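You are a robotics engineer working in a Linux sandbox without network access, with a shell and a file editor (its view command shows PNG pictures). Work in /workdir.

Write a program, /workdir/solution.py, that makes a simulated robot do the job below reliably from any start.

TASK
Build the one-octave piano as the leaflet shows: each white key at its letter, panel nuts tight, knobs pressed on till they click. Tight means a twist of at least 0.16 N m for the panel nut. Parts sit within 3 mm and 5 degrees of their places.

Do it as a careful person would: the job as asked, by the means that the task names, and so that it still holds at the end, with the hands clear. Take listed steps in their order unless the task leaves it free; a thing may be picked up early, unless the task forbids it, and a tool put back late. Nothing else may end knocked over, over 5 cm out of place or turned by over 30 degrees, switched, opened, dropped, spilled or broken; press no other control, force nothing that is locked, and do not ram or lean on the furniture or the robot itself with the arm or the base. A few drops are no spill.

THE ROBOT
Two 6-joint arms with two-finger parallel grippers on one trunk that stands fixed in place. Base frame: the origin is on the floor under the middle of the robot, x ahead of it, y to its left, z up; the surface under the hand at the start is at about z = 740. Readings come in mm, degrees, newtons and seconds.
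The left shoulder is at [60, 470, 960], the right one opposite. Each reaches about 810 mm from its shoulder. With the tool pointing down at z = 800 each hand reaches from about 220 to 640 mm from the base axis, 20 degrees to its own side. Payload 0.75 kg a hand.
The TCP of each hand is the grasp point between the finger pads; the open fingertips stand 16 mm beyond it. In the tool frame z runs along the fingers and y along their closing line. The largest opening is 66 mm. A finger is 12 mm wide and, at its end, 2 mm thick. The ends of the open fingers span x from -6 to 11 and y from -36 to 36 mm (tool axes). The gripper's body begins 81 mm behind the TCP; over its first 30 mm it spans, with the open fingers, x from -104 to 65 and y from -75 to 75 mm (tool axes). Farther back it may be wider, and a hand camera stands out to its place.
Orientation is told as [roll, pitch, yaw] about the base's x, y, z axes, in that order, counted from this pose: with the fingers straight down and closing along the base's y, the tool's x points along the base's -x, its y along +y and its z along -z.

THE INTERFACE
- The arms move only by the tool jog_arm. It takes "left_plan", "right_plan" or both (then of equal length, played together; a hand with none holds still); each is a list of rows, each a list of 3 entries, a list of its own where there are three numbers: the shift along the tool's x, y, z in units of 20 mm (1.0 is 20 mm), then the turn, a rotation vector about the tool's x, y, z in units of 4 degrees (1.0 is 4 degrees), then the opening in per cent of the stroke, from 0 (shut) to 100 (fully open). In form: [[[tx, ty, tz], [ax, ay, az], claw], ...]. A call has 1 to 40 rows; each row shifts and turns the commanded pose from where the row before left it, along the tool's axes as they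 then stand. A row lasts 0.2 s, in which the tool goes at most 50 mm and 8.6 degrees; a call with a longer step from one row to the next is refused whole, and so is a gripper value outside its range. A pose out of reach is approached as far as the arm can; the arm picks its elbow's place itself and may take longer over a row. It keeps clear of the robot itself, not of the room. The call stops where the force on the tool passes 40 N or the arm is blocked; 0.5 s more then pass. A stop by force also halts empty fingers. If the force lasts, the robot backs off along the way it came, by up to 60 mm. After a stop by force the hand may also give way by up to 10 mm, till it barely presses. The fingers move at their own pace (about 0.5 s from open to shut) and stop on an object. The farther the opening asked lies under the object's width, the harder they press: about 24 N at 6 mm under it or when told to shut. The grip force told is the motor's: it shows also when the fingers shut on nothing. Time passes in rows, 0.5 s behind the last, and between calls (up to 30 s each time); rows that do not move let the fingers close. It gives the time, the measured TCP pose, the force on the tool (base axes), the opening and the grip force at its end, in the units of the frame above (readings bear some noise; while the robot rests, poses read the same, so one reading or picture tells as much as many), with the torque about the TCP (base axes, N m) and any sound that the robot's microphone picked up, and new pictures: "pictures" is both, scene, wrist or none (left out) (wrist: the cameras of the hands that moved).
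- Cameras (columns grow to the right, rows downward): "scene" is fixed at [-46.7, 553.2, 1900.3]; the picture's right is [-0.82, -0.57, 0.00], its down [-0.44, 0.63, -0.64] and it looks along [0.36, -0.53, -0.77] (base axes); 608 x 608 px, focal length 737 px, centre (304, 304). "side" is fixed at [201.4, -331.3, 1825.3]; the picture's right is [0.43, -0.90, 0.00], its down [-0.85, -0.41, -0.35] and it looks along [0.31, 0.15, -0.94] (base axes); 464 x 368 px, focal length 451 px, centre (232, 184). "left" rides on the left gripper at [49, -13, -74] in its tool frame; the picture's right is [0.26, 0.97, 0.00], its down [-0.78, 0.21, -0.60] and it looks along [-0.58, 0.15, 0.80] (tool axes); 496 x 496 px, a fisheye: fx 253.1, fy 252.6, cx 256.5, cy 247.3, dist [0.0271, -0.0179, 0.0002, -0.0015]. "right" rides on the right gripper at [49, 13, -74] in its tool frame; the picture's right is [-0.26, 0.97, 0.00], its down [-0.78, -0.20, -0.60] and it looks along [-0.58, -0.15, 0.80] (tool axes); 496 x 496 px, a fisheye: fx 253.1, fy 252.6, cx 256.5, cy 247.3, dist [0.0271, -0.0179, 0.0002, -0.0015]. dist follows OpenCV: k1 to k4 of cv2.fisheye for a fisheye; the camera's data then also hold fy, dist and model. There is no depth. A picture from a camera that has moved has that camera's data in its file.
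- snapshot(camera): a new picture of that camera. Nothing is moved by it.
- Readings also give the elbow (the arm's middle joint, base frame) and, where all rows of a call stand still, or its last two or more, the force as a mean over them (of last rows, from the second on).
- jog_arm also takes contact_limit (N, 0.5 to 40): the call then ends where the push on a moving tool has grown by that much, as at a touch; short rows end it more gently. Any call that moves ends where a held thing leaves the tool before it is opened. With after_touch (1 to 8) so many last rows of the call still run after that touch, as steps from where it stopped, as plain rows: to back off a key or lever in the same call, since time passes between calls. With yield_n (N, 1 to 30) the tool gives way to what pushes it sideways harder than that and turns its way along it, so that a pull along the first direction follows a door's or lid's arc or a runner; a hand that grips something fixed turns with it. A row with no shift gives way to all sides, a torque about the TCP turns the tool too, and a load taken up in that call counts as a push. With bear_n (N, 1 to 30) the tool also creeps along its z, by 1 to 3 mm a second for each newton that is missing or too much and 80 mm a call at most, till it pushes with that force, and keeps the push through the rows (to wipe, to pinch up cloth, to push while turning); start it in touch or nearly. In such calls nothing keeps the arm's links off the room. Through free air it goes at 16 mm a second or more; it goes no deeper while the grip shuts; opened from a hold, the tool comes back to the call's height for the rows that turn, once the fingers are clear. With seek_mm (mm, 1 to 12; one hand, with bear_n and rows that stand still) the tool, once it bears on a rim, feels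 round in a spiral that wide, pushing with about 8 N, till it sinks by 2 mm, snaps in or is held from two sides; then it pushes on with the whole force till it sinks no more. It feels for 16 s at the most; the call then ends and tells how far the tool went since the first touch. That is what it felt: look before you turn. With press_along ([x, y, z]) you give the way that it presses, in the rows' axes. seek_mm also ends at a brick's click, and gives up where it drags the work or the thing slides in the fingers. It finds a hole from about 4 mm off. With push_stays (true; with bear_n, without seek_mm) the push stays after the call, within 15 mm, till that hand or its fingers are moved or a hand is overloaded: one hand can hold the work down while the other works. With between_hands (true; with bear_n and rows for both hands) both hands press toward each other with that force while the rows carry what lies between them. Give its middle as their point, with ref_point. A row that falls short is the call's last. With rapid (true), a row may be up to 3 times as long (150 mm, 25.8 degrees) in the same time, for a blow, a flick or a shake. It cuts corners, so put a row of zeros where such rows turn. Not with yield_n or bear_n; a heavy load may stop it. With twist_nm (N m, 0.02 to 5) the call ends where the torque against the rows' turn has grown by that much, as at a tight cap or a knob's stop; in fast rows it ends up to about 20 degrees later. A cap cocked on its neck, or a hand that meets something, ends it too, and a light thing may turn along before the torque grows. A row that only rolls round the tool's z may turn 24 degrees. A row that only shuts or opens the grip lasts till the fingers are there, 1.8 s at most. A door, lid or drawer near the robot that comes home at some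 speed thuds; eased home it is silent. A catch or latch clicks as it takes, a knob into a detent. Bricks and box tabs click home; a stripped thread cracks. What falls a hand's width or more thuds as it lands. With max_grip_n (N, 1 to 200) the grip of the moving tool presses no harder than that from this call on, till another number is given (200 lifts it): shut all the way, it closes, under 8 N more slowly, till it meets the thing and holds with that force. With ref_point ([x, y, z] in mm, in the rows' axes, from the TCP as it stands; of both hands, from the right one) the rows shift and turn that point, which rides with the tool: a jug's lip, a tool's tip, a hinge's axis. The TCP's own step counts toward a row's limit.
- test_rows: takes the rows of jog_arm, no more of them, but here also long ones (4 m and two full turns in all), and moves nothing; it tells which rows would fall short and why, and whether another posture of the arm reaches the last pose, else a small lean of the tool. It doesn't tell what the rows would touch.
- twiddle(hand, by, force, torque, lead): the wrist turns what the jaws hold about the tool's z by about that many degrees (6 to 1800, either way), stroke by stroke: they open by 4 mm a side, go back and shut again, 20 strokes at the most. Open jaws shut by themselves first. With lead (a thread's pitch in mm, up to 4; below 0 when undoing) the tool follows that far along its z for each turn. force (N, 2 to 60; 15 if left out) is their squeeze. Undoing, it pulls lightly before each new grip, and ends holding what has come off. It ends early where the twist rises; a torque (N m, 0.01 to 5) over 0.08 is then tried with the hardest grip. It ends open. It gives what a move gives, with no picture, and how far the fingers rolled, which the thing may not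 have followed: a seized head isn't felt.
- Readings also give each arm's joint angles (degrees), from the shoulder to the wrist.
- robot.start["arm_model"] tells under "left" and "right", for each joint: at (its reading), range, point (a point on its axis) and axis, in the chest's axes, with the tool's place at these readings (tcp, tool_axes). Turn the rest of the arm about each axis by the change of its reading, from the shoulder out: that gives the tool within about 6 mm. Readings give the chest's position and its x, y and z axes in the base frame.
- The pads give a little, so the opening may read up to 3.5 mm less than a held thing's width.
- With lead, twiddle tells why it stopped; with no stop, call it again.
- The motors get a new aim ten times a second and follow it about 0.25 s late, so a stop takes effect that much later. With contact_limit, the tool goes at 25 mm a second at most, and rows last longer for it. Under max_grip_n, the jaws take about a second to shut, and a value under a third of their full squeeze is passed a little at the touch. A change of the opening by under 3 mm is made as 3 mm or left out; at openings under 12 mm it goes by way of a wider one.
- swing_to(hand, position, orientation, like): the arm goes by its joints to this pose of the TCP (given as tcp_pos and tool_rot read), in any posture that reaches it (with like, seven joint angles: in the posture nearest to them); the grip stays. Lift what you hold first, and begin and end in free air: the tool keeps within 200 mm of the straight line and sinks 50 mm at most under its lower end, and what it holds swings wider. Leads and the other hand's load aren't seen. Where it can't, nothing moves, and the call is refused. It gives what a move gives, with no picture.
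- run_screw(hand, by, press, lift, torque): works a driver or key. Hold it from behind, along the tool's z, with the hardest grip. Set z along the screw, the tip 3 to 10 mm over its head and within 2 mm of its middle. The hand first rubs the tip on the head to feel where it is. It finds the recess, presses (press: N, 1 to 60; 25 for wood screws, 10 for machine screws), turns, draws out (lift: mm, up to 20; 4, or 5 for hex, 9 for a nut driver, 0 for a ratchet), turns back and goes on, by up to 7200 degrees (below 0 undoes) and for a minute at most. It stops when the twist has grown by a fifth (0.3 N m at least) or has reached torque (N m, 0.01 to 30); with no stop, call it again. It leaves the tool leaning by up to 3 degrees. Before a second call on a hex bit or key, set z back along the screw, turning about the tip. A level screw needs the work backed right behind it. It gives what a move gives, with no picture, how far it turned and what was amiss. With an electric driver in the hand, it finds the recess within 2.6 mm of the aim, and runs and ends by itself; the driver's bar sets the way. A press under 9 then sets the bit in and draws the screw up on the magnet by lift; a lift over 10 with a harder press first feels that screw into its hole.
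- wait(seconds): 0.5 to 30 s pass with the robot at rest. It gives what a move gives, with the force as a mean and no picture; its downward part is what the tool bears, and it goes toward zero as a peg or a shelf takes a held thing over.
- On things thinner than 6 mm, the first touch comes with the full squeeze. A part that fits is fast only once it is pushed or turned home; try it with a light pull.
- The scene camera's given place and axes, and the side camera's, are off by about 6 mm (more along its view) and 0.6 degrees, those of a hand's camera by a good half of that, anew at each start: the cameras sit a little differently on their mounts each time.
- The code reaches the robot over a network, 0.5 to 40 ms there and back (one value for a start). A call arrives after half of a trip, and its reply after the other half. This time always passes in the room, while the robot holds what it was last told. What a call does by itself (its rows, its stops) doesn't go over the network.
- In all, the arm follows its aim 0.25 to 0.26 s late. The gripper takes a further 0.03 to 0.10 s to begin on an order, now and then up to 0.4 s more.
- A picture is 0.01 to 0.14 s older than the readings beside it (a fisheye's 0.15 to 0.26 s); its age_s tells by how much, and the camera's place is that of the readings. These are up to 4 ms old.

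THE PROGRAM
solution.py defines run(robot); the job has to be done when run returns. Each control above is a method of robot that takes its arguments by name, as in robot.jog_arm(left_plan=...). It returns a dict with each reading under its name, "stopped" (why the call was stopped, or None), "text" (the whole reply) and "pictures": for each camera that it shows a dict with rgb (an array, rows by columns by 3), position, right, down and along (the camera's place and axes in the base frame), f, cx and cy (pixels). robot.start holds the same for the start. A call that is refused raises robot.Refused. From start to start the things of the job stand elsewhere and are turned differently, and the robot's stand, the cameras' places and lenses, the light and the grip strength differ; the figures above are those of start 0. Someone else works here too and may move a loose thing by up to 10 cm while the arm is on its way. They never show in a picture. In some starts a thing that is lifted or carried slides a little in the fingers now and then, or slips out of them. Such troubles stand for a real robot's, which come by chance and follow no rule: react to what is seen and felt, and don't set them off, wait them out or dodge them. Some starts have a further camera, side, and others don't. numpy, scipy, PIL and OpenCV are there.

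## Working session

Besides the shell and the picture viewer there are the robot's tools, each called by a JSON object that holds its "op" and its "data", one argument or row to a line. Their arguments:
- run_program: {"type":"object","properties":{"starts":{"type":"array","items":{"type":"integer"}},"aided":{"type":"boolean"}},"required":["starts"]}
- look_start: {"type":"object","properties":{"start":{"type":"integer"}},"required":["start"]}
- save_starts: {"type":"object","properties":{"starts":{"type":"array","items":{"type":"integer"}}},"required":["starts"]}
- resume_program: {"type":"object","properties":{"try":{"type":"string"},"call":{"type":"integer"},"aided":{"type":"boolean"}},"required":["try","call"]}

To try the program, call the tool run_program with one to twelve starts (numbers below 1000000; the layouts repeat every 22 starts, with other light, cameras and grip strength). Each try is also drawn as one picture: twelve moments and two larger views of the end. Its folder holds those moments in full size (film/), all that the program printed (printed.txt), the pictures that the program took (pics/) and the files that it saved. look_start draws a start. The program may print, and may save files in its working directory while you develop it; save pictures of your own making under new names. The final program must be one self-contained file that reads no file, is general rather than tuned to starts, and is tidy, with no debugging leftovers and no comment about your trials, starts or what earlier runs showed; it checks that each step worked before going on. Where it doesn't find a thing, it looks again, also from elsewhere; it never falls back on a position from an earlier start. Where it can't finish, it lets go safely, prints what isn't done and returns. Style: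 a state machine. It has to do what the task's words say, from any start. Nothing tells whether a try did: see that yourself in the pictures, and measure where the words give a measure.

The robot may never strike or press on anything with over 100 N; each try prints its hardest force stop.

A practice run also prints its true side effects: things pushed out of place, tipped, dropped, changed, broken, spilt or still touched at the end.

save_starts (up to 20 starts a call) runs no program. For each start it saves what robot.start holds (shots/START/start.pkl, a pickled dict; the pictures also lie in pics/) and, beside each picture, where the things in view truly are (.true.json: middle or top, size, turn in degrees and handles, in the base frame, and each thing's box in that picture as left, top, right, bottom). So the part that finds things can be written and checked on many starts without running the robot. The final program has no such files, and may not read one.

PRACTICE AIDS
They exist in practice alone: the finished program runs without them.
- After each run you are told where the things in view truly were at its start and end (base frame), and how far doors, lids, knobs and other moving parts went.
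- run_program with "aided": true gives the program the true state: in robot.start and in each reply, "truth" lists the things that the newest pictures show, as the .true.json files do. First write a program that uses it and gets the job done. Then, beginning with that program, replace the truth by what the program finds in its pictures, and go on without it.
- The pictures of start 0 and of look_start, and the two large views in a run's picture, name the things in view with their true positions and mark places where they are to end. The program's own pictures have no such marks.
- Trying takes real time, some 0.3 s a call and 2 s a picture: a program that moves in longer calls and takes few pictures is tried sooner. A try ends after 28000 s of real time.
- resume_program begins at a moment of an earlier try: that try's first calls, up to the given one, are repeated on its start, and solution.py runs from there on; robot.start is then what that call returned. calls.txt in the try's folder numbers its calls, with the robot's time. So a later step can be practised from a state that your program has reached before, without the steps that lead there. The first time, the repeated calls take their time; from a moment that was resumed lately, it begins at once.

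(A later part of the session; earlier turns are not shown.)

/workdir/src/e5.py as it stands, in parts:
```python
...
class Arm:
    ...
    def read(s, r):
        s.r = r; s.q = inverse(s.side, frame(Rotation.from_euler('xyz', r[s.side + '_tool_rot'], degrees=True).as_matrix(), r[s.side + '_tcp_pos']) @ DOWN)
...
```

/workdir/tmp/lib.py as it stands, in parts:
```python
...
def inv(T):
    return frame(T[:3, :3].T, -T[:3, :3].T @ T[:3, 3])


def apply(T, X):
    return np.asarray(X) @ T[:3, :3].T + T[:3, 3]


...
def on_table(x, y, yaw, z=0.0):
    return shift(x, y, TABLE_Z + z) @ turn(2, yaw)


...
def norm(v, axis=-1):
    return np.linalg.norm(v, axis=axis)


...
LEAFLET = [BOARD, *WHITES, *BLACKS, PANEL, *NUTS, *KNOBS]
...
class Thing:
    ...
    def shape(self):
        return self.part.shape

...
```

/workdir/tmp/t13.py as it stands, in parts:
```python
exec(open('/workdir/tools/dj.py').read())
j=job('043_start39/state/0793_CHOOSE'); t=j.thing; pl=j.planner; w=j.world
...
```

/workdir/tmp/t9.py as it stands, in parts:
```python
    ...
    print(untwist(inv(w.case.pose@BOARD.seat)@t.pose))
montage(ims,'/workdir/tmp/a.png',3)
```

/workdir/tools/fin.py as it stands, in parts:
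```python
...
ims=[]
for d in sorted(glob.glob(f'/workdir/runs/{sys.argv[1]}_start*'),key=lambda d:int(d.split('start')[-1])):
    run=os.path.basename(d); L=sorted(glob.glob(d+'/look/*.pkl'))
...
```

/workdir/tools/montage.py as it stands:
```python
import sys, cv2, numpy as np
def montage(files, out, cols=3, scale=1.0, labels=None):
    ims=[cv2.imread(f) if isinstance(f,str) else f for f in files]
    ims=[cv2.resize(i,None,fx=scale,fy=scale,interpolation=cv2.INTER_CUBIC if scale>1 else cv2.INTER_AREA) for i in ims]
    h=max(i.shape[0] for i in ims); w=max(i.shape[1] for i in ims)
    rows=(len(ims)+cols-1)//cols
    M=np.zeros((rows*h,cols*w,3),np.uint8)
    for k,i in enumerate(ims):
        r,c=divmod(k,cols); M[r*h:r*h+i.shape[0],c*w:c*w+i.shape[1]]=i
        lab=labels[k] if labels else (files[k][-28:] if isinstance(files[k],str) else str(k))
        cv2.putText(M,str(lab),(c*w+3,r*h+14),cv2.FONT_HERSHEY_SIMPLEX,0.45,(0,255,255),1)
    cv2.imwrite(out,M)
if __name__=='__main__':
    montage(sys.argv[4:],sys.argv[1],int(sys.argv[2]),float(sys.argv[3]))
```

{"op": "run_program", "data": {
  "starts": [58,59,60,61,62,63,64,65,66,67,68,69]
}}

```text
start 58: the program ran to its end; ended at 1761 s after 875 calls; force stops 0; side effects: none; picture: runs/045_start58/film.png
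truly, at the start (base frame, mm): piano case middle [565.0, -138.0, 773.0], turned -83.0 degrees; contact board middle [412.0, -101.0, 745.0], turned -97.0 degrees; white piano key middle [527.0, -361.0, 752.0], turned -95.0 degrees; white piano key middle [386.0, 28.0, 752.0], turned -89.0 degrees; white piano key middle [623.0, 147.0, 752.0], turned 93.0 degrees; white piano key middle [518.0, -298.0, 752.0], turned -84.0 degrees; white piano key middle [377.0, -376.0, 752.0], turned -91.0 degrees; white piano key middle [652.0, 278.0, 752.0], turned 162.0 degrees; white piano key middle [372.0, -290.0, 752.0], turned -94.0 degrees; wide piano key middle [531.0, 39.0, 752.0], turned -94.0 degrees; black piano key middle [642.0, 101.0, 752.0], turned 93.0 degrees; black piano key middle [489.0, 102.0, 752.0], turned -74.0 degrees; black piano key middle [470.0, -476.0, 752.0], turned 100.0 degrees; black piano key middle [475.0, 238.0, 752.0], turned -153.0 degrees; black piano key middle [646.0, -382.0, 752.0], turned 54.0 degrees; top panel middle [307.0, -134.0, 758.0], turned -78.0 degrees
truly, at the end (base frame, mm): piano case middle [448.0, -192.0, 773.0], turned -88.0 degrees; contact board middle [416.0, -194.0, 755.0], turned -88.0 degrees; white piano key middle [433.0, -110.0, 772.0], turned -88.0 degrees; white piano key middle [434.0, -134.0, 772.0], turned -88.0 degrees; white piano key middle [435.0, -157.0, 772.0], turned -88.0 degrees; white piano key middle [436.0, -181.0, 772.0], turned -88.0 degrees; white piano key middle [437.0, -205.0, 772.0], turned -88.0 degrees; white piano key middle [438.0, -228.0, 772.0], turned -88.0 degrees; white piano key middle [439.0, -251.0, 772.0], turned -88.0 degrees; wide piano key middle [440.0, -275.0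, 772.0], turned -88.0 degrees; black piano key middle [459.0, -242.0, 772.0], turned -88.0 degrees; black piano key middle [458.0, -215.0, 772.0], turned -88.0 degrees; black piano key middle [454.0, -147.0, 772.0], turned -88.0 degrees; black piano key middle [456.0, -189.0, 772.0], turned -89.0 degrees; black piano key middle [453.0, -119.0, 772.0], turned -88.0 degrees; top panel middle [500.0, -190.0, 790.0], turned -88.0 degrees
left nut: tight at 0.31 N m
right nut: tight at 0.28 N m
red knob: clicked
yellow knob: clicked
green knob: clicked
The piano is built.

start 59: the program ran to its end; ended at 1928 s after 968 calls; force stops 0; side effects: none; picture: runs/045_start59/film.png
truly, at the start (base frame, mm): piano case middle [609.0, -145.0, 773.0], turned -98.0 degrees; contact board middle [460.0, -193.0, 745.0], turned -95.0 degrees; white piano key middle [664.0, -408.0, 752.0], turned -99.0 degrees; white piano key middle [435.0, 32.0, 752.0], turned 90.0 degrees; white piano key middle [587.0, 129.0, 752.0], turned -93.0 degrees; white piano key middle [612.0, -318.0, 752.0], turned -75.0 degrees; white piano key middle [429.0, -370.0, 752.0], turned 86.0 degrees; white piano key middle [583.0, 224.0, 752.0], turned 112.0 degrees; white piano key middle [423.0, -315.0, 752.0], turned -90.0 degrees; wide piano key middle [636.0, 34.0, 752.0], turned -91.0 degrees; black piano key middle [642.0, 86.0, 752.0], turned -94.0 degrees; black piano key middle [434.0, 85.0, 752.0], turned -103.0 degrees; black piano key middle [668.0, -476.0, 752.0], turned 53.0 degrees; black piano key middle [453.0, 196.0, 752.0], turned -9.0 degrees; black piano key middle [553.0, -549.0, 752.0], turned 159.0 degrees; top panel middle [365.0, -159.0,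 758.0], turned -87.0 degrees
truly, at the end (base frame, mm): piano case middle [487.0, -245.0, 773.0], turned -93.0 degrees; contact board middle [455.0, -243.0, 755.0], turned -93.0 degrees; white piano key middle [481.0, -161.0, 772.0], turned -94.0 degrees; white piano key middle [479.0, -185.0, 772.0], turned -94.0 degrees; white piano key middle [477.0, -208.0, 772.0], turned -94.0 degrees; white piano key middle [477.0, -232.0, 772.0], turned -94.0 degrees; white piano key middle [475.0, -255.0, 772.0], turned -94.0 degrees; white piano key middle [474.0, -279.0, 772.0], turned -94.0 degrees; white piano key middle [472.0, -302.0, 772.0], turned -94.0 degrees; wide piano key middle [472.0, -326.0, 772.0], turned -94.0 degrees; black piano key middle [493.0, -295.0, 772.0], turned -94.0 degrees; black piano key middle [495.0, -268.0, 772.0], turned -93.0 degrees; black piano key middle [500.0, -172.0, 772.0], turned -93.0 degrees; black piano key middle [496.0, -242.0, 772.0], turned -93.0 degrees; black piano key middle [498.0, -200.0, 772.0], turned -94.0 degrees; top panel middle [540.0, -248.0, 790.0], turned -94.0 degrees
left nut: tight at 0.24 N m
right nut: tight at 0.27 N m
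red knob: clicked
yellow knob: clicked
green knob: clicked
The piano is built.

start 60: the program ran to its end; ended at 1754 s after 902 calls; force stops 0; side effects: none; picture: runs/045_start60/film.png
truly, at the start (base frame, mm): piano case middle [557.0, -187.0, 773.0], turned -102.0 degrees; contact board middle [390.0, -192.0, 745.0], turned 85.0 degrees; white piano key middle [592.0, -420.0, 752.0], turned -104.0 degrees; white piano key middle [351.0, -21.0, 752.0], turned -83.0 degrees; white piano key middle [595.0, 127.0, 752.0], turned 120.0 degrees; white piano key middle [564.0, -355.0, 752.0], turned -94.0 degrees; white piano key middle [432.0, -430.0, 752.0], turned -86.0 degrees; white piano key middle [546.0, 209.0, 752.0], turned -81.0 degrees; white piano key middle [331.0, -350.0, 752.0], turned -96.0 degrees; wide piano key middle [567.0, -19.0, 752.0], turned -96.0 degrees; black piano key middle [602.0, 41.0, 752.0], turned -89.0 degrees; black piano key middle [370.0, 39.0, 752.0], turned -104.0 degrees; black piano key middle [550.0, -506.0, 752.0], turned -108.0 degrees; black piano key middle [345.0, 101.0, 752.0], turned -67.0 degrees; black piano key middle [649.0, -594.0, 752.0], turned -132.0 degrees; top panel middle [315.0, -196.0, 758.0], turned -90.0 degrees
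truly, at the end (base frame, mm): piano case middle [465.0, -239.0, 773.0], turned -104.0 degrees; contact board middle [434.0, -232.0, 755.0], turned -104.0 degrees; white piano key middle [475.0, -156.0, 772.0], turned -104.0 degrees; white piano key middle [469.0, -178.0, 772.0], turned -105.0 degrees; white piano key middle [463.0, -201.0, 772.0], turned -105.0 degrees; white piano key middle [458.0, -224.0, 772.0], turned -105.0 degrees; white piano key middle [452.0, -247.0, 772.0], turned -105.0 degrees; white piano key middle [446.0, -270.0, 772.0], turned -104.0 degrees; white piano key middle [441.0, -293.0, 772.0], turned -104.0 degrees; wide piano key middle [435.0, -316.0, 772.0], turned -104.0 degrees; black piano key middle [463.0, -290.0, 772.0], turned -104.0 degrees; black piano key middle [485.0, -197.0, 772.0], turned -104.0 degrees; black piano key middle [492.0, -170.0, 772.0], turned -104.0 degrees; black piano key middle [469.0, -264.0, 772.0], turned -105.0 degrees; black piano key middle [475.0, -238.0, 772.0], turned -104.0 degrees; top panel middle [517.0, -251.0, 790.0], turned -104.0 degrees
left nut: tight at 0.25 N m
right nut: tight at 0.25 N m
red knob: clicked
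yellow knob: clicked
green knob: clicked
The piano is built.

start 61: the program ran to its end; ended at 1872 s after 907 calls; force stops 0; side effects: none; picture: runs/045_start61/film.png
truly, at the start (base frame, mm): piano case middle [610.0, -117.0, 773.0], turned 86.0 degrees; contact board middle [455.0, -136.0, 745.0], turned 99.0 degrees; white piano key middle [585.0, -368.0, 752.0], turned -83.0 degrees; white piano key middle [429.0, 43.0, 752.0], turned -90.0 degrees; white piano key middle [587.0, 165.0, 752.0], turned -65.0 degrees; white piano key middle [590.0, -311.0, 752.0], turned 91.0 degrees; white piano key middle [411.0, -375.0, 752.0], turned -100.0 degrees; white piano key middle [677.0, 274.0, 752.0], turned -115.0 degrees; white piano key middle [415.0, -304.0, 752.0], turned -99.0 degrees; wide piano key middle [624.0, 44.0, 752.0], turned -85.0 degrees; black piano key middle [633.0, 92.0, 752.0], turned -85.0 degrees; black piano key middle [438.0, 94.0, 752.0], turned -93.0 degrees; black piano key middle [598.0, -421.0, 752.0], turned -106.0 degrees; black piano key middle [445.0, 184.0, 752.0], turned -99.0 degrees; black piano key middle [535.0, -543.0, 752.0], turned 18.0 degrees; top panel middle [349.0, -130.0, 758.0], turned -90.0 degrees
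truly, at the end (base frame, mm): piano case middle [502.0, -170.0, 773.0], turned 108.0 degrees; contact board middle [534.0, -161.0, 755.0], turned 108.0 degrees; white piano key middle [540.0, -245.0, 772.0], turned 109.0 degrees; white piano key middle [532.0, -223.0, 772.0], turned 108.0 degrees; white piano key middle [525.0, -201.0, 772.0], turned 109.0 degrees; white piano key middle [516.0, -179.0, 772.0], turned 109.0 degrees; white piano key middle [509.0, -156.0, 772.0], turned 108.0 degrees; white piano key middle [502.0, -133.0, 772.0], turned 109.0 degrees; white piano key middle [494.0, -111.0, 772.0], turned 108.0 degrees; wide piano key middle [487.0, -89.0, 772.0], turned 108.0 degrees; black piano key middle [477.0, -126.0, 772.0], turned 109.0 degrees; black piano key middle [486.0, -151.0, 772.0], turned 108.0 degrees; black piano key middle [508.0, -216.0, 772.0], turned 109.0 degrees; black piano key middle [495.0, -177.0, 772.0], turned 108.0 degrees; black piano key middle [517.0, -243.0, 772.0], turned 109.0 degrees; top panel middle [453.0, -187.0, 790.0], turned 109.0 degrees
left nut: tight at 0.28 N m
right nut: tight at 0.28 N m
red knob: clicked
yellow knob: clicked
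green knob: clicked
The piano is built.

start 62: the program ran to its end; ended at 2036 s after 970 calls; force stops 0; side effects: none; picture: runs/045_start62/film.png
truly, at the start (base frame, mm): piano case middle [593.0, -129.0, 773.0], turned 82.0 degrees; contact board middle [456.0, -150.0, 745.0], turned -91.0 degrees; white piano key middle [624.0, -377.0, 752.0], turned -88.0 degrees; white piano key middle [431.0, 52.0, 752.0], turned -88.0 degrees; white piano key middle [612.0, 149.0, 752.0], turned -98.0 degrees; white piano key middle [601.0, -308.0, 752.0], turned -76.0 degrees; white piano key middle [428.0, -398.0, 752.0], turned -103.0 degrees; white piano key middle [726.0, 245.0, 752.0], turned 178.0 degrees; white piano key middle [408.0, -311.0, 752.0], turned -92.0 degrees; wide piano key middle [610.0, 31.0, 752.0], turned -94.0 degrees; black piano key middle [580.0, 93.0, 752.0], turned -107.0 degrees; black piano key middle [405.0, 97.0, 752.0], turned -90.0 degrees; black piano key middle [610.0, -443.0, 752.0], turned -104.0 degrees; black piano key middle [479.0, 140.0, 752.0], turned -83.0 degrees; black piano key middle [524.0, -550.0, 752.0], turned 69.0 degrees; top panel middle [371.0, -151.0, 758.0], turned -98.0 degrees
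truly, at the end (base frame, mm): piano case middle [534.0, -208.0, 773.0], turned 106.0 degrees; contact board middle [565.0, -199.0, 755.0], turned 106.0 degrees; white piano key middle [567.0, -284.0, 772.0], turned 106.0 degrees; white piano key middle [561.0, -261.0, 772.0], turned 106.0 degrees; white piano key middle [555.0, -239.0, 772.0], turned 106.0 degrees; white piano key middle [548.0, -216.0, 772.0], turned 106.0 degrees; white piano key middle [542.0, -193.0, 772.0], turned 106.0 degrees; white piano key middle [535.0, -171.0, 772.0], turned 106.0 degrees; white piano key middle [529.0, -148.0, 772.0], turned 106.0 degrees; wide piano key middle [522.0, -126.0, 772.0], turned 106.0 degrees; black piano key middle [511.0, -162.0, 772.0], turned 106.0 degrees; black piano key middle [526.0, -213.0, 772.0], turned 105.0 degrees; black piano key middle [545.0, -281.0, 772.0], turned 106.0 degrees; black piano key middle [519.0, -187.0, 772.0], turned 105.0 degrees; black piano key middle [538.0, -253.0, 772.0], turned 106.0 degrees; top panel middle [484.0, -221.0, 790.0], turned 106.0 degrees
left nut: tight at 0.25 N m
right nut: tight at 0.25 N m
red knob: clicked
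yellow knob: clicked
green knob: clicked
The piano is built.

start 63: the program ran to its end; ended at 1743 s after 910 calls; force stops 0; side effects: none; picture: runs/045_start63/film.png
truly, at the start (base frame, mm): piano case middle [600.0, -135.0, 773.0], turned -96.0 degrees; contact board middle [461.0, -180.0, 745.0], turned -87.0 degrees; white piano key middle [609.0, -366.0, 752.0], turned -92.0 degrees; white piano key middle [381.0, 9.0, 752.0], turned -99.0 degrees; white piano key middle [589.0, 159.0, 752.0], turned -87.0 degrees; white piano key middle [594.0, -302.0, 752.0], turned -92.0 degrees; white piano key middle [406.0, -362.0, 752.0], turned -100.0 degrees; white piano key middle [530.0, 260.0, 752.0], turned 33.0 degrees; white piano key middle [379.0, -308.0, 752.0], turned -87.0 degrees; wide piano key middle [604.0, 36.0, 752.0], turned -96.0 degrees; black piano key middle [627.0, 77.0, 752.0], turned -89.0 degrees; black piano key middle [443.0, 64.0, 752.0], turned -76.0 degrees; black piano key middle [589.0, -413.0, 752.0], turned -78.0 degrees; black piano key middle [392.0, 131.0, 752.0], turned -80.0 degrees; black piano key middle [750.0, -422.0, 752.0], turned 79.0 degrees; top panel middle [349.0, -158.0, 758.0], turned -94.0 degrees
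truly, at the end (base frame, mm): piano case middle [468.0, -247.0, 773.0], turned -99.0 degrees; contact board middle [436.0, -242.0, 755.0], turned -99.0 degrees; white piano key middle [469.0, -163.0, 772.0], turned -100.0 degrees; white piano key middle [466.0, -187.0, 772.0], turned -100.0 degrees; white piano key middle [462.0, -210.0, 772.0], turned -100.0 degrees; white piano key middle [458.0, -233.0, 772.0], turned -100.0 degrees; white piano key middle [455.0, -257.0, 772.0], turned -100.0 degrees; white piano key middle [451.0, -280.0, 772.0], turned -99.0 degrees; white piano key middle [448.0, -303.0, 772.0], turned -99.0 degrees; wide piano key middle [444.0, -327.0, 772.0], turned -99.0 degrees; black piano key middle [469.0, -298.0, 772.0], turned -99.0 degrees; black piano key middle [483.0, -204.0, 772.0], turned -99.0 degrees; black piano key middle [487.0, -176.0, 772.0], turned -99.0 degrees; black piano key middle [477.0, -245.0, 772.0], turned -99.0 degrees; black piano key middle [473.0, -272.0, 772.0], turned -99.0 degrees; top panel middle [520.0, -255.0, 790.0], turned -99.0 degrees
left nut: tight at 0.24 N m
right nut: tight at 0.25 N m
red knob: clicked
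yellow knob: clicked
green knob: clicked
The piano is built.

start 64: the program ran to its end; ended at 1771 s after 876 calls; force stops 0; side effects: none; picture: runs/045_start64/film.png
truly, at the start (base frame, mm): piano case middle [552.0, -115.0, 773.0], turned -88.0 degrees; contact board middle [402.0, -91.0, 745.0], turned -88.0 degrees; white piano key middle [601.0, -369.0, 752.0], turned -95.0 degrees; white piano key middle [337.0, 43.0, 752.0], turned -89.0 degrees; white piano key middle [531.0, 194.0, 752.0], turned 78.0 degrees; white piano key middle [644.0, -300.0, 752.0], turned 87.0 degrees; white piano key middle [374.0, -376.0, 752.0], turned -79.0 degrees; white piano key middle [511.0, 282.0, 752.0], turned -53.0 degrees; white piano key middle [445.0, -312.0, 752.0], turned -99.0 degrees; wide piano key middle [519.0, 45.0, 752.0], turned -89.0 degrees; black piano key middle [498.0, 109.0, 752.0], turned -76.0 degrees; black piano key middle [355.0, 101.0, 752.0], turned -98.0 degrees; black piano key middle [536.0, -452.0, 752.0], turned -121.0 degrees; black piano key middle [367.0, 152.0, 752.0], turned -70.0 degrees; black piano key middle [630.0, -559.0, 752.0], turned -29.0 degrees; top panel middle [308.0, -115.0, 758.0], turned -92.0 degrees
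truly, at the end (base frame, mm): piano case middle [426.0, -186.0, 773.0], turned -103.0 degrees; contact board middle [395.0, -179.0, 755.0], turned -104.0 degrees; white piano key middle [434.0, -104.0, 772.0], turned -103.0 degrees; white piano key middle [429.0, -127.0, 772.0], turned -104.0 degrees; white piano key middle [424.0, -149.0, 772.0], turned -103.0 degrees; white piano key middle [418.0, -172.0, 772.0], turned -103.0 degrees; white piano key middle [413.0, -195.0, 772.0], turned -104.0 degrees; white piano key middle [407.0, -218.0, 772.0], turned -104.0 degrees; white piano key middle [402.0, -241.0, 772.0], turned -104.0 degrees; wide piano key middle [396.0, -264.0, 772.0], turned -104.0 degrees; black piano key middle [422.0, -238.0, 772.0], turned -104.0 degrees; black piano key middle [429.0, -211.0, 772.0], turned -104.0 degrees; black piano key middle [452.0, -118.0, 772.0], turned -104.0 degrees; black piano key middle [435.0, -185.0, 772.0], turned -103.0 degrees; black piano key middle [445.0, -145.0, 772.0], turned -104.0 degrees; top panel middle [477.0, -199.0, 790.0], turned -104.0 degrees
left nut: tight at 0.27 N m
right nut: tight at 0.28 N m
red knob: clicked
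yellow knob: clicked
green knob: clicked
The piano is built.

start 65: the program ran to its end; ended at 1780 s after 885 calls; force stops 0; side effects: none; picture: runs/045_start65/film.png
truly, at the start (base frame, mm): piano case middle [558.0, -128.0, 773.0], turned -82.0 degrees; contact board middle [402.0, -105.0, 745.0], turned -89.0 degrees; white piano key middle [558.0, -358.0, 752.0], turned -87.0 degrees; white piano key middle [365.0, 34.0, 752.0], turned -92.0 degrees; white piano key middle [531.0, 124.0, 752.0], turned -88.0 degrees; white piano key middle [543.0, -297.0, 752.0], turned -78.0 degrees; white piano key middle [373.0, -367.0, 752.0], turned -89.0 degrees; white piano key middle [705.0, 118.0, 752.0], turned 108.0 degrees; white piano key middle [390.0, -301.0, 752.0], turned 92.0 degrees; wide piano key middle [584.0, 44.0, 752.0], turned -93.0 degrees; black piano key middle [555.0, 82.0, 752.0], turned -90.0 degrees; black piano key middle [316.0, 73.0, 752.0], turned -90.0 degrees; black piano key middle [559.0, -462.0, 752.0], turned -63.0 degrees; black piano key middle [367.0, 171.0, 752.0], turned 2.0 degrees; black piano key middle [419.0, -525.0, 752.0], turned 84.0 degrees; top panel middle [316.0, -124.0, 758.0], turned -93.0 degrees
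truly, at the end (base frame, mm): piano case middle [465.0, -212.0, 773.0], turned -79.0 degrees; contact board middle [433.0, -219.0, 755.0], turned -78.0 degrees; white piano key middle [438.0, -133.0, 772.0], turned -79.0 degrees; white piano key middle [443.0, -156.0, 772.0], turned -79.0 degrees; white piano key middle [447.0, -179.0, 772.0], turned -79.0 degrees; white piano key middle [452.0, -202.0, 772.0], turned -78.0 degrees; white piano key middle [457.0, -225.0, 772.0], turned -79.0 degrees; white piano key middle [462.0, -249.0, 772.0], turned -79.0 degrees; white piano key middle [466.0, -272.0, 772.0], turned -79.0 degrees; wide piano key middle [471.0, -295.0, 772.0], turned -79.0 degrees; black piano key middle [484.0, -259.0, 772.0], turned -78.0 degrees; black piano key middle [473.0, -207.0, 772.0], turned -78.0 degrees; black piano key middle [459.0, -139.0, 772.0], turned -79.0 degrees; black piano key middle [479.0, -233.0, 772.0], turned -79.0 degrees; black piano key middle [465.0, -167.0, 772.0], turned -78.0 degrees; top panel middle [517.0, -201.0, 790.0], turned -79.0 degrees
left nut: tight at 0.26 N m
right nut: tight at 0.30 N m
red knob: clicked
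yellow knob: clicked
green knob: clicked
The piano is built.

start 66: the program ran to its end; ended at 1861 s after 943 calls; force stops 0; side effects: none; picture: runs/045_start66/film.png
truly, at the start (base frame, mm): piano case middle [590.0, -127.0, 773.0], turned -92.0 degrees; contact board middle [455.0, -93.0, 745.0], turned -88.0 degrees; white piano key middle [570.0, -360.0, 752.0], turned -91.0 degrees; white piano key middle [406.0, 41.0, 752.0], turned -84.0 degrees; white piano key middle [626.0, 176.0, 752.0], turned -120.0 degrees; white piano key middle [608.0, -298.0, 752.0], turned -82.0 degrees; white piano key middle [425.0, -395.0, 752.0], turned -93.0 degrees; white piano key middle [631.0, 254.0, 752.0], turned -90.0 degrees; white piano key middle [404.0, -297.0, 752.0], turned 77.0 degrees; wide piano key middle [585.0, 40.0, 752.0], turned -98.0 degrees; black piano key middle [621.0, 91.0, 752.0], turned -88.0 degrees; black piano key middle [476.0, 97.0, 752.0], turned -98.0 degrees; black piano key middle [707.0, -426.0, 752.0], turned -55.0 degrees; black piano key middle [503.0, 217.0, 752.0], turned -72.0 degrees; black piano key middle [686.0, -522.0, 752.0], turned -10.0 degrees; top panel middle [366.0, -127.0, 758.0], turned -95.0 degrees
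truly, at the end (base frame, mm): piano case middle [472.0, -250.0, 773.0], turned -102.0 degrees; contact board middle [441.0, -242.0, 755.0], turned -102.0 degrees; white piano key middle [479.0, -166.0, 772.0], turned -103.0 degrees; white piano key middle [474.0, -189.0, 772.0], turned -103.0 degrees; white piano key middle [469.0, -212.0, 772.0], turned -103.0 degrees; white piano key middle [464.0, -235.0, 772.0], turned -103.0 degrees; white piano key middle [459.0, -258.0, 772.0], turned -103.0 degrees; white piano key middle [454.0, -282.0, 772.0], turned -102.0 degrees; white piano key middle [450.0, -305.0, 772.0], turned -103.0 degrees; wide piano key middle [444.0, -328.0, 772.0], turned -103.0 degrees; black piano key middle [470.0, -301.0, 772.0], turned -103.0 degrees; black piano key middle [482.0, -248.0, 772.0], turned -103.0 degrees; black piano key middle [497.0, -180.0, 772.0], turned -102.0 degrees; black piano key middle [491.0, -208.0, 772.0], turned -102.0 degrees; black piano key middle [476.0, -274.0, 772.0], turned -102.0 degrees; top panel middle [524.0, -261.0, 790.0], turned -102.0 degrees
left nut: tight at 0.28 N m
right nut: tight at 0.25 N m
red knob: clicked
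yellow knob: clicked
green knob: clicked
The piano is built.

start 67: the program ran to its end; ended at 1707 s after 869 calls; force stops 0; side effects: none; picture: runs/045_start67/film.png
truly, at the start (base frame, mm): piano case middle [523.0, -177.0, 773.0], turned -94.0 degrees; contact board middle [383.0, -210.0, 745.0], turned -90.0 degrees; white piano key middle [542.0, -436.0, 752.0], turned -77.0 degrees; white piano key middle [380.0, 1.0, 752.0], turned -91.0 degrees; white piano key middle [508.0, 126.0, 752.0], turned 155.0 degrees; white piano key middle [556.0, -348.0, 752.0], turned -87.0 degrees; white piano key middle [380.0, -415.0, 752.0], turned -87.0 degrees; white piano key middle [626.0, 218.0, 752.0], turned 113.0 degrees; white piano key middle [330.0, -353.0, 752.0], turned -90.0 degrees; wide piano key middle [562.0, -17.0, 752.0], turned -90.0 degrees; black piano key middle [633.0, 68.0, 752.0], turned -179.0 degrees; black piano key middle [343.0, -62.0, 752.0], turned -93.0 degrees; black piano key middle [531.0, -517.0, 752.0], turned 106.0 degrees; black piano key middle [384.0, 85.0, 752.0], turned -68.0 degrees; black piano key middle [453.0, -565.0, 752.0], turned -2.0 degrees; top panel middle [298.0, -206.0, 758.0], turned -86.0 degrees
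truly, at the end (base frame, mm): piano case middle [452.0, -218.0, 773.0], turned -94.0 degrees; contact board middle [419.0, -216.0, 755.0], turned -94.0 degrees; white piano key middle [446.0, -135.0, 772.0], turned -94.0 degrees; white piano key middle [445.0, -159.0, 772.0], turned -94.0 degrees; white piano key middle [443.0, -181.0, 772.0], turned -94.0 degrees; white piano key middle [441.0, -205.0, 772.0], turned -94.0 degrees; white piano key middle [439.0, -229.0, 772.0], turned -94.0 degrees; white piano key middle [438.0, -252.0, 772.0], turned -94.0 degrees; white piano key middle [436.0, -276.0, 772.0], turned -94.0 degrees; wide piano key middle [434.0, -299.0, 772.0], turned -94.0 degrees; black piano key middle [457.0, -269.0, 772.0], turned -94.0 degrees; black piano key middle [466.0, -145.0, 772.0], turned -94.0 degrees; black piano key middle [460.0, -216.0, 772.0], turned -94.0 degrees; black piano key middle [459.0, -242.0, 772.0], turned -94.0 degrees; black piano key middle [463.0, -174.0, 772.0], turned -94.0 degrees; top panel middle [504.0, -221.0, 790.0], turned -94.0 degrees
left nut: tight at 0.26 N m
right nut: tight at 0.27 N m
red knob: clicked
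yellow knob: clicked
green knob: clicked
The piano is built.

start 68: the program ran to its end; ended at 1729 s after 878 calls; force stops 0; side effects: none; picture: runs/045_start68/film.png
truly, at the start (base frame, mm): piano case middle [572.0, -159.0, 773.0], turned -87.0 degrees; contact board middle [395.0, -126.0, 745.0], turned -93.0 degrees; white piano key middle [565.0, -371.0, 752.0], turned -87.0 degrees; white piano key middle [369.0, 26.0, 752.0], turned -95.0 degrees; white piano key middle [533.0, 146.0, 752.0], turned -79.0 degrees; white piano key middle [551.0, -320.0, 752.0], turned -97.0 degrees; white piano key middle [392.0, -362.0, 752.0], turned -88.0 degrees; white piano key middle [743.0, 247.0, 752.0], turned -30.0 degrees; white piano key middle [351.0, -293.0, 752.0], turned -102.0 degrees; wide piano key middle [514.0, 16.0, 752.0], turned -115.0 degrees; black piano key middle [674.0, 77.0, 752.0], turned -65.0 degrees; black piano key middle [381.0, 73.0, 752.0], turned -84.0 degrees; black piano key middle [589.0, -412.0, 752.0], turned -84.0 degrees; black piano key middle [409.0, 185.0, 752.0], turned -162.0 degrees; black piano key middle [674.0, -550.0, 752.0], turned -43.0 degrees; top panel middle [303.0, -132.0, 758.0], turned -92.0 degrees
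truly, at the end (base frame, mm): piano case middle [433.0, -199.0, 773.0], turned -89.0 degrees; contact board middle [401.0, -200.0, 755.0], turned -89.0 degrees; white piano key middle [420.0, -117.0, 772.0], turned -89.0 degrees; white piano key middle [421.0, -140.0, 772.0], turned -89.0 degrees; white piano key middle [421.0, -164.0, 772.0], turned -89.0 degrees; white piano key middle [422.0, -187.0, 772.0], turned -89.0 degrees; white piano key middle [422.0, -211.0, 772.0], turned -89.0 degrees; white piano key middle [423.0, -234.0, 772.0], turned -89.0 degrees; white piano key middle [423.0, -258.0, 772.0], turned -89.0 degrees; wide piano key middle [424.0, -282.0, 772.0], turned -88.0 degrees; black piano key middle [442.0, -222.0, 772.0], turned -89.0 degrees; black piano key middle [441.0, -155.0, 772.0], turned -89.0 degrees; black piano key middle [441.0, -126.0, 772.0], turned -89.0 degrees; black piano key middle [442.0, -196.0, 772.0], turned -89.0 degrees; black piano key middle [443.0, -249.0, 772.0], turned -89.0 degrees; top panel middle [487.0, -197.0, 790.0], turned -89.0 degrees
left nut: tight at 0.26 N m
right nut: tight at 0.27 N m
red knob: clicked
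yellow knob: clicked
green knob: clicked
The piano is built.

start 69: the program ran to its end; ended at 1986 s after 1003 calls; force stops 0; side effects: none; picture: runs/045_start69/film.png
truly, at the start (base frame, mm): piano case middle [636.0, -152.0, 773.0], turned -93.0 degrees; contact board middle [482.0, -124.0, 745.0], turned -96.0 degrees; white piano key middle [600.0, -367.0, 752.0], turned -96.0 degrees; white piano key middle [400.0, 27.0, 752.0], turned -109.0 degrees; white piano key middle [622.0, 164.0, 752.0], turned -97.0 degrees; white piano key middle [582.0, -314.0, 752.0], turned -93.0 degrees; white piano key middle [432.0, -369.0, 752.0], turned -95.0 degrees; white piano key middle [744.0, 246.0, 752.0], turned -20.0 degrees; white piano key middle [418.0, -321.0, 752.0], turned -87.0 degrees; wide piano key middle [616.0, 40.0, 752.0], turned -85.0 degrees; black piano key middle [592.0, 101.0, 752.0], turned -77.0 degrees; black piano key middle [479.0, 110.0, 752.0], turned -90.0 degrees; black piano key middle [720.0, -435.0, 752.0], turned 125.0 degrees; black piano key middle [449.0, 175.0, 752.0], turned -112.0 degrees; black piano key middle [601.0, -562.0, 752.0], turned 62.0 degrees; top panel middle [359.0, -168.0, 758.0], turned -94.0 degrees
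truly, at the end (base frame, mm): piano case middle [470.0, -265.0, 773.0], turned -100.0 degrees; contact board middle [439.0, -260.0, 755.0], turned -100.0 degrees; white piano key middle [473.0, -181.0, 772.0], turned -100.0 degrees; white piano key middle [469.0, -205.0, 772.0], turned -100.0 degrees; white piano key middle [465.0, -228.0, 772.0], turned -100.0 degrees; white piano key middle [462.0, -251.0, 772.0], turned -100.0 degrees; white piano key middle [458.0, -274.0, 772.0], turned -100.0 degrees; white piano key middle [454.0, -298.0, 772.0], turned -100.0 degrees; white piano key middle [450.0, -321.0, 772.0], turned -100.0 degrees; wide piano key middle [446.0, -344.0, 772.0], turned -100.0 degrees; black piano key middle [471.0, -316.0, 772.0], turned -100.0 degrees; black piano key middle [475.0, -290.0, 772.0], turned -100.0 degrees; black piano key middle [487.0, -222.0, 772.0], turned -100.0 degrees; black piano key middle [479.0, -263.0, 772.0], turned -100.0 degrees; black piano key middle [492.0, -194.0, 772.0], turned -100.0 degrees; top panel middle [522.0, -275.0, 790.0], turned -100.0 degrees
black key 2: the right arm was stopped (stopped in row 7 (right hand): the held thing left the tool; the commanded pose is now the measured one)
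left nut: tight at 0.26 N m
right nut: the right arm was stopped (stopped in row 5 (right hand): the held thing left the tool; the commanded pose is now the measured one)
right nut: tight at 0.25 N m
red knob: clicked
yellow knob: clicked
green knob: clicked
The piano is built.
```

```bash
cd /workdir; ls runs/045_start69 runs/045_start69/film; ls runs/045_start69/pics | sort -n | tail -4; cat > tools/fin2.py <<'E'
"""fin2.py RUNNO: montage of the last wrist picture of each start"""
import glob,sys,os,cv2,numpy as np
sys.path.insert(0,'/workdir/tools')
from montage import montage
ims=[]
for d in sorted(glob.glob(f'/workdir/runs/{sys.argv[1]}_start*'),key=lambda d:int(d.split('start')[-1])):
    L=sorted(glob.glob(d+'/pics/*_right.png'),key=lambda f:int(os.path.basename(f).split('_')[0]))
    im=(255*(cv2.imread(L[-1])/255.)**.7).astype(np.uint8)
    cv2.putText(im,os.path.basename(d),(4,16),0,.6,(0,255,255)); ims.append(im)
montage(ims,'/workdir/tmp/a.png',3)
E
python tools/fin2.py 045
```

```text
runs/045_start69:
calls.txt
film
film.png
pics
printed.txt
solution.py

runs/045_start69/film:
00_0s.png
01_56s.png
02_115s.png
03_188s.png
04_299s.png
05_461s.png
06_708s.png
07_887s.png
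08_1098s.png
09_1361s.png
10_1679s.png
11_1986s.png
1057_right.json
1057_right.png
1065_right.json
1065_right.png
```

View /workdir/tmp/a.png

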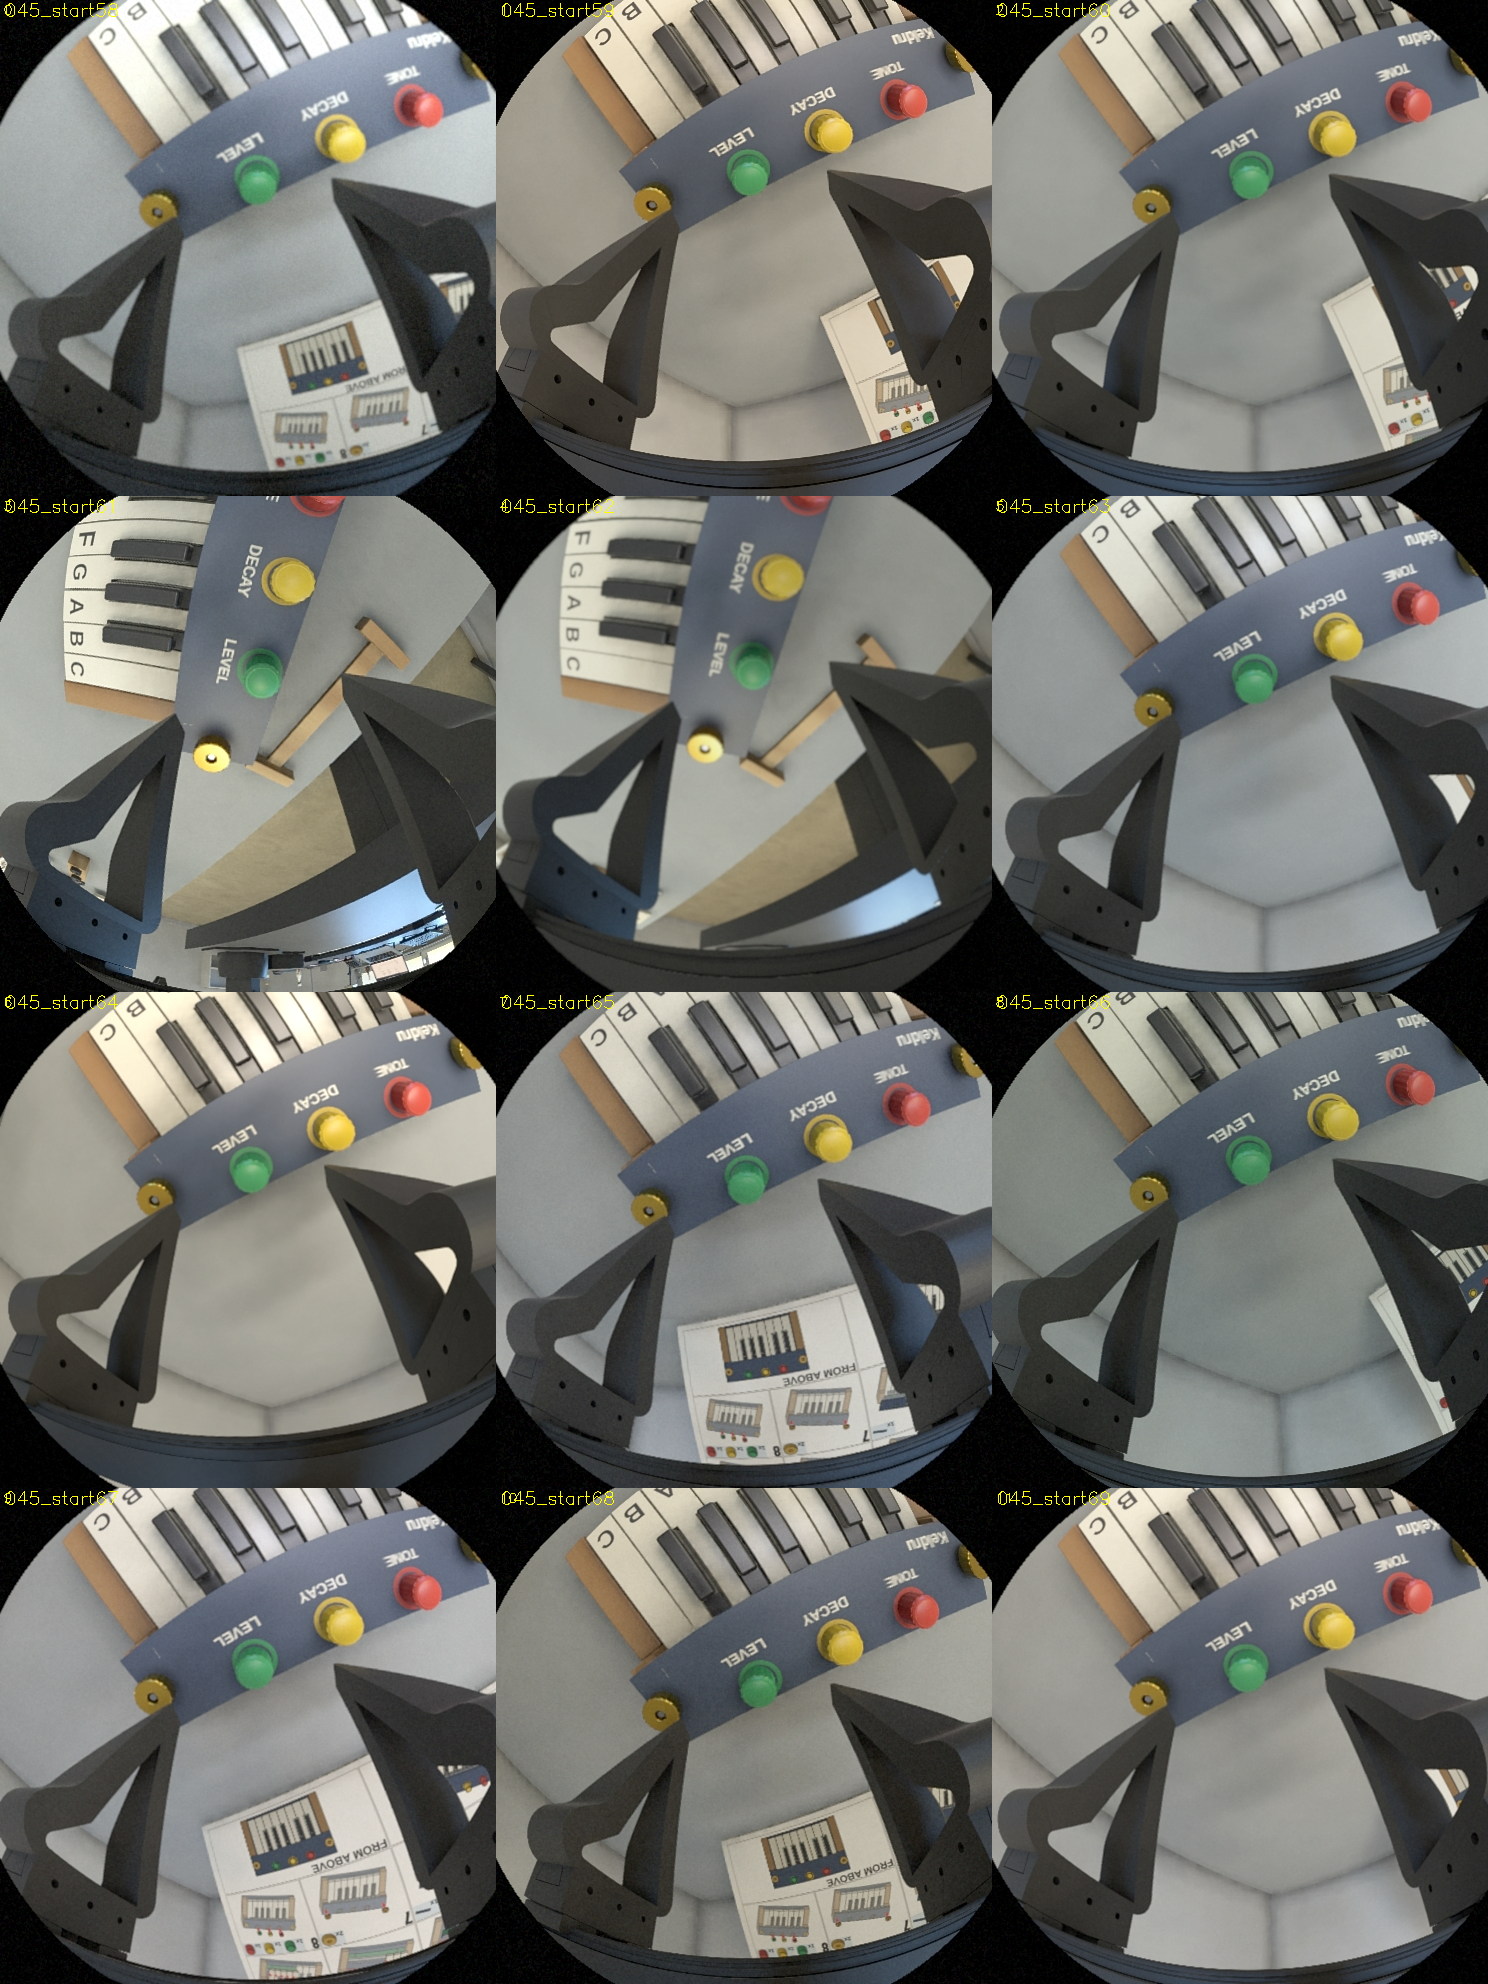

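```bash
cd /workdir; cat > tools/meas.py <<'E'
"""stdin: start case(x y yaw) board(x y) 8 whites 5 blacks panel"""
exec(open('/workdir/tools/dl.py').read())
for l in sys.stdin:
    v=np.array(l.split(),float); C=on_table(*v[1:4]); X=apply(inv(C),np.c_[v[4:].reshape(-1,2),np.zeros(15)])[:,:2]
    X[9:14]=X[9:14][np.argsort(X[9:14,0])]
    S=np.array([apply(p.seat,p.shape.middle)[:2] for p in LEAFLET[:15]])
    print(int(v[0]),'worst %.1f mm'%norm(X-S).max(), LEAFLET[norm(X-S).argmax()].name)
E
python tools/meas.py <<'E'
58 448 -192 -88 416 -194 433 -110 434 -134 435 -157 436 -181 437 -205 438 -228 439 -251 440 -275 459 -242 458 -215 454 -147 456 -189 453 -119 500 -190
59 487 -245 -93 455 -243 481 -161 479 -185 477 -208 477 -232 475 -255 474 -279 472 -302 472 -326 493 -295 495 -268 500 -172 496 -242 498 -200 540 -248
60 465 -239 -104 434 -232 475 -156 469 -178 463 -201 458 -224 452 -247 446 -270 441 -293 435 -316 463 -290 485 -197 492 -170 469 -264 475 -238 517 -251
61 502 -170 108 534 -161 540 -245 532 -223 525 -201 516 -179 509 -156 502 -133 494 -111 487 -89 477 -126 486 -151 508 -216 495 -177 517 -243 453 -187
62 534 -208 106 565 -199 567 -284 561 -261 555 -239 548 -216 542 -193 535 -171 529 -148 522 -126 511 -162 526 -213 545 -281 519 -187 538 -253 484 -221
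63 468 -247 -99 436 -242 469 -163 466 -187 462 -210 458 -233 455 -257 451 -280 448 -303 444 -327 469 -298 483 -204 487 -176 477 -245 473 -272 520 -255
64 426 -186 -103 395 -179 434 -104 429 -127 424 -149 418 -172 413 -195 407 -218 402 -241 396 -264 422 -238 429 -211 452 -118 435 -185 445 -145 477 -199
65 465 -212 -79 433 -219 438 -133 443 -156 447 -179 452 -202 457 -225 462 -249 466 -272 471 -295 484 -259 473 -207 459 -139 479 -233 465 -167 517 -201
66 472 -250 -102 441 -242 479 -166 474 -189 469 -212 464 -235 459 -258 454 -282 450 -305 444 -328 470 -301 482 -248 497 -180 491 -208 476 -274 524 -261
67 452 -218 -94 419 -216 446 -135 445 -159 443 -181 441 -205 439 -229 438 -252 436 -276 434 -299 457 -269 466 -145 460 -216 459 -242 463 -174 504 -221
68 433 -199 -89 401 -200 420 -117 421 -140 421 -164 422 -187 422 -211 423 -234 423 -258 424 -282 442 -222 441 -155 441 -126 442 -196 443 -249 487 -197
69 470 -265 -100 439 -260 473 -181 469 -205 465 -228 462 -251 458 -274 454 -298 450 -321 446 -344 471 -316 475 -290 487 -222 479 -263 492 -194 522 -275
E
grep -c "FIND" runs/034_start*/log.txt runs/042_start*/log.txt | tr '\n' ' '; grep -h -B3 "FIND" runs/034_start*/log.txt runs/042_start*/log.txt | cut -c1-150 | head -40
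```

```text
58 worst 1.2 mm contact board
59 worst 1.5 mm key B
60 worst 2.0 mm black key 5
61 worst 2.0 mm black key 5
62 worst 1.9 mm top panel
63 worst 1.0 mm key C
64 worst 1.9 mm black key 1
65 worst 1.4 mm black key 5
66 worst 1.7 mm contact board
67 worst 1.1 mm wide key C
68 worst 1.5 mm top panel
69 worst 1.6 mm contact board
runs/034_start46/log.txt:1 runs/034_start47/log.txt:0 runs/034_start48/log.txt:0 runs/034_start49/log.txt:2 runs/034_start50/log.txt:1 runs/034_start51/log.txt:1 runs/034_start52/log.txt:0 runs/034_start53/log.txt:0 runs/034_start54/log.txt:0 runs/034_start55/log.txt:0 runs/034_start56/log.txt:1 runs/034_start57/log.txt:1 runs/042_start33/log.txt:0 runs/042_start34/log.txt:0 runs/042_start35/log.txt:0 runs/042_start36/log.txt:0 runs/042_start37/log.txt:0 runs/042_start38/log.txt:0 runs/042_start39/log.txt:0 runs/042_start40/log.txt:2 runs/042_start41/log.txt:0 runs/042_start42/log.txt:0 runs/042_start43/log.txt:0 runs/042_start44/log.txt:0 [160 363s] CHECK key E 
[162 366s] look 0162_047 r 0.8s jump 0.3 case 0.77/1152 key E 0.87/144 poor: 
[162 366s]    seated [ 0.33 -0.28  0.15 -0.11  0.05  0.28] 0.87/144
[162 366s] FIND key F 
--
[196 459s]    seated [ 0.13  0.21  0.22  0.08 -0.01  0.02] 0.84/150
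[196 459s] PICK key F right tip [-5.06 44.7  15.37] lean -10 head 180 span 13 open 25 
[199 469s] look 0199_054 r 1.3s jump 1.0 case 0.59/342 key F 0.00/0 -key F poor: 
[199 469s] FIND key F 
--
[539 1158s] CHECK black key 5 
[541 1161s] look 0541_127 r 0.7s jump 0.6 case 0.75/1584 black key 5 0.55/97 poor: 
[541 1161s]    seated [ 0.05 -0.03  0.02 -0.02  0.07  0.11] 0.55/97
[541 1161s] FIND top panel 
--
[204 439s]    seated [ 0.5  -0.26  0.18 -0.06  0.08  0.02] 0.82/153
[204 439s] PICK key F right tip [-5.06  3.    3.87] lean 10 head -90 span 13 open 25 [ 590. -375.]
[207 447s] look 0207_052 r 1.2s jump 0.2 case 0.57/78 key F 0.00/0 -key F poor: 
[207 447s] FIND key F 
--
[835 1661s]    in hand [-0.59 -0.01 -0.54 -0.01 -0.1   0.  ] to seat [-348.16 -178.49  -24.14   -0.18    0.24   75.76]
[841 1669s] PICK green knob right tip [ 3.2  -1.85  4.  ] lean -0 head -30 span 19 open 31 
[843 1684s] look 0843_164 r 0.2s jump 0.0 case 0.00/0 green knob 0.00/0 -green knob poor: 
[843 1684s] FIND green knob 
--
[284 663s]    in hand [-0.28  0.   -0.    0.   -0.12 -0.  ] to seat [176.15  96.35  12.12  -0.1   -0.29 -46.11]
[290 672s] PICK key A right tip [ 1.69 16.    3.87] lean -10 head -90 span 13 open 25 
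[294 688s] look 0294_071 r 1.2s jump 0.4 case 0.16/3 key A 0.00/0 -key A poor: 
[294 688s] FIND key A 
--
[130 316s] CHECK key D 
[132 319s] look 0132_041 r 0.7s jump 0.3 case 0.73/1093 key D 0.89/145 poor: 
[132 319s]    seated [-0.25  0.09  0.05  0.03  0.08  0.14] 0.89/145
[132 319s] FIND key E 
--
[1033 2456s]    located 1.5264738488453327 (array([ 528.79, -330.48,  740.59]), 1.5194112289242532, -112.26450825351108)
[1033 2456s] PICK red knob right tip [-3.2   1.85  4.  ] lean -0 head 150 span 19 open 31 
[1034 2466s] look 1034_244 r 0.3s jump 0.7 case 0.53/682 red knob 0.31/36 poor: red knob 0.31/36
[1034 2466s] FIND red knob 
[1035 2473s] look 1035_245 r 0.6s jump 0.5 case 0.54/474  +red knob poor: 
```

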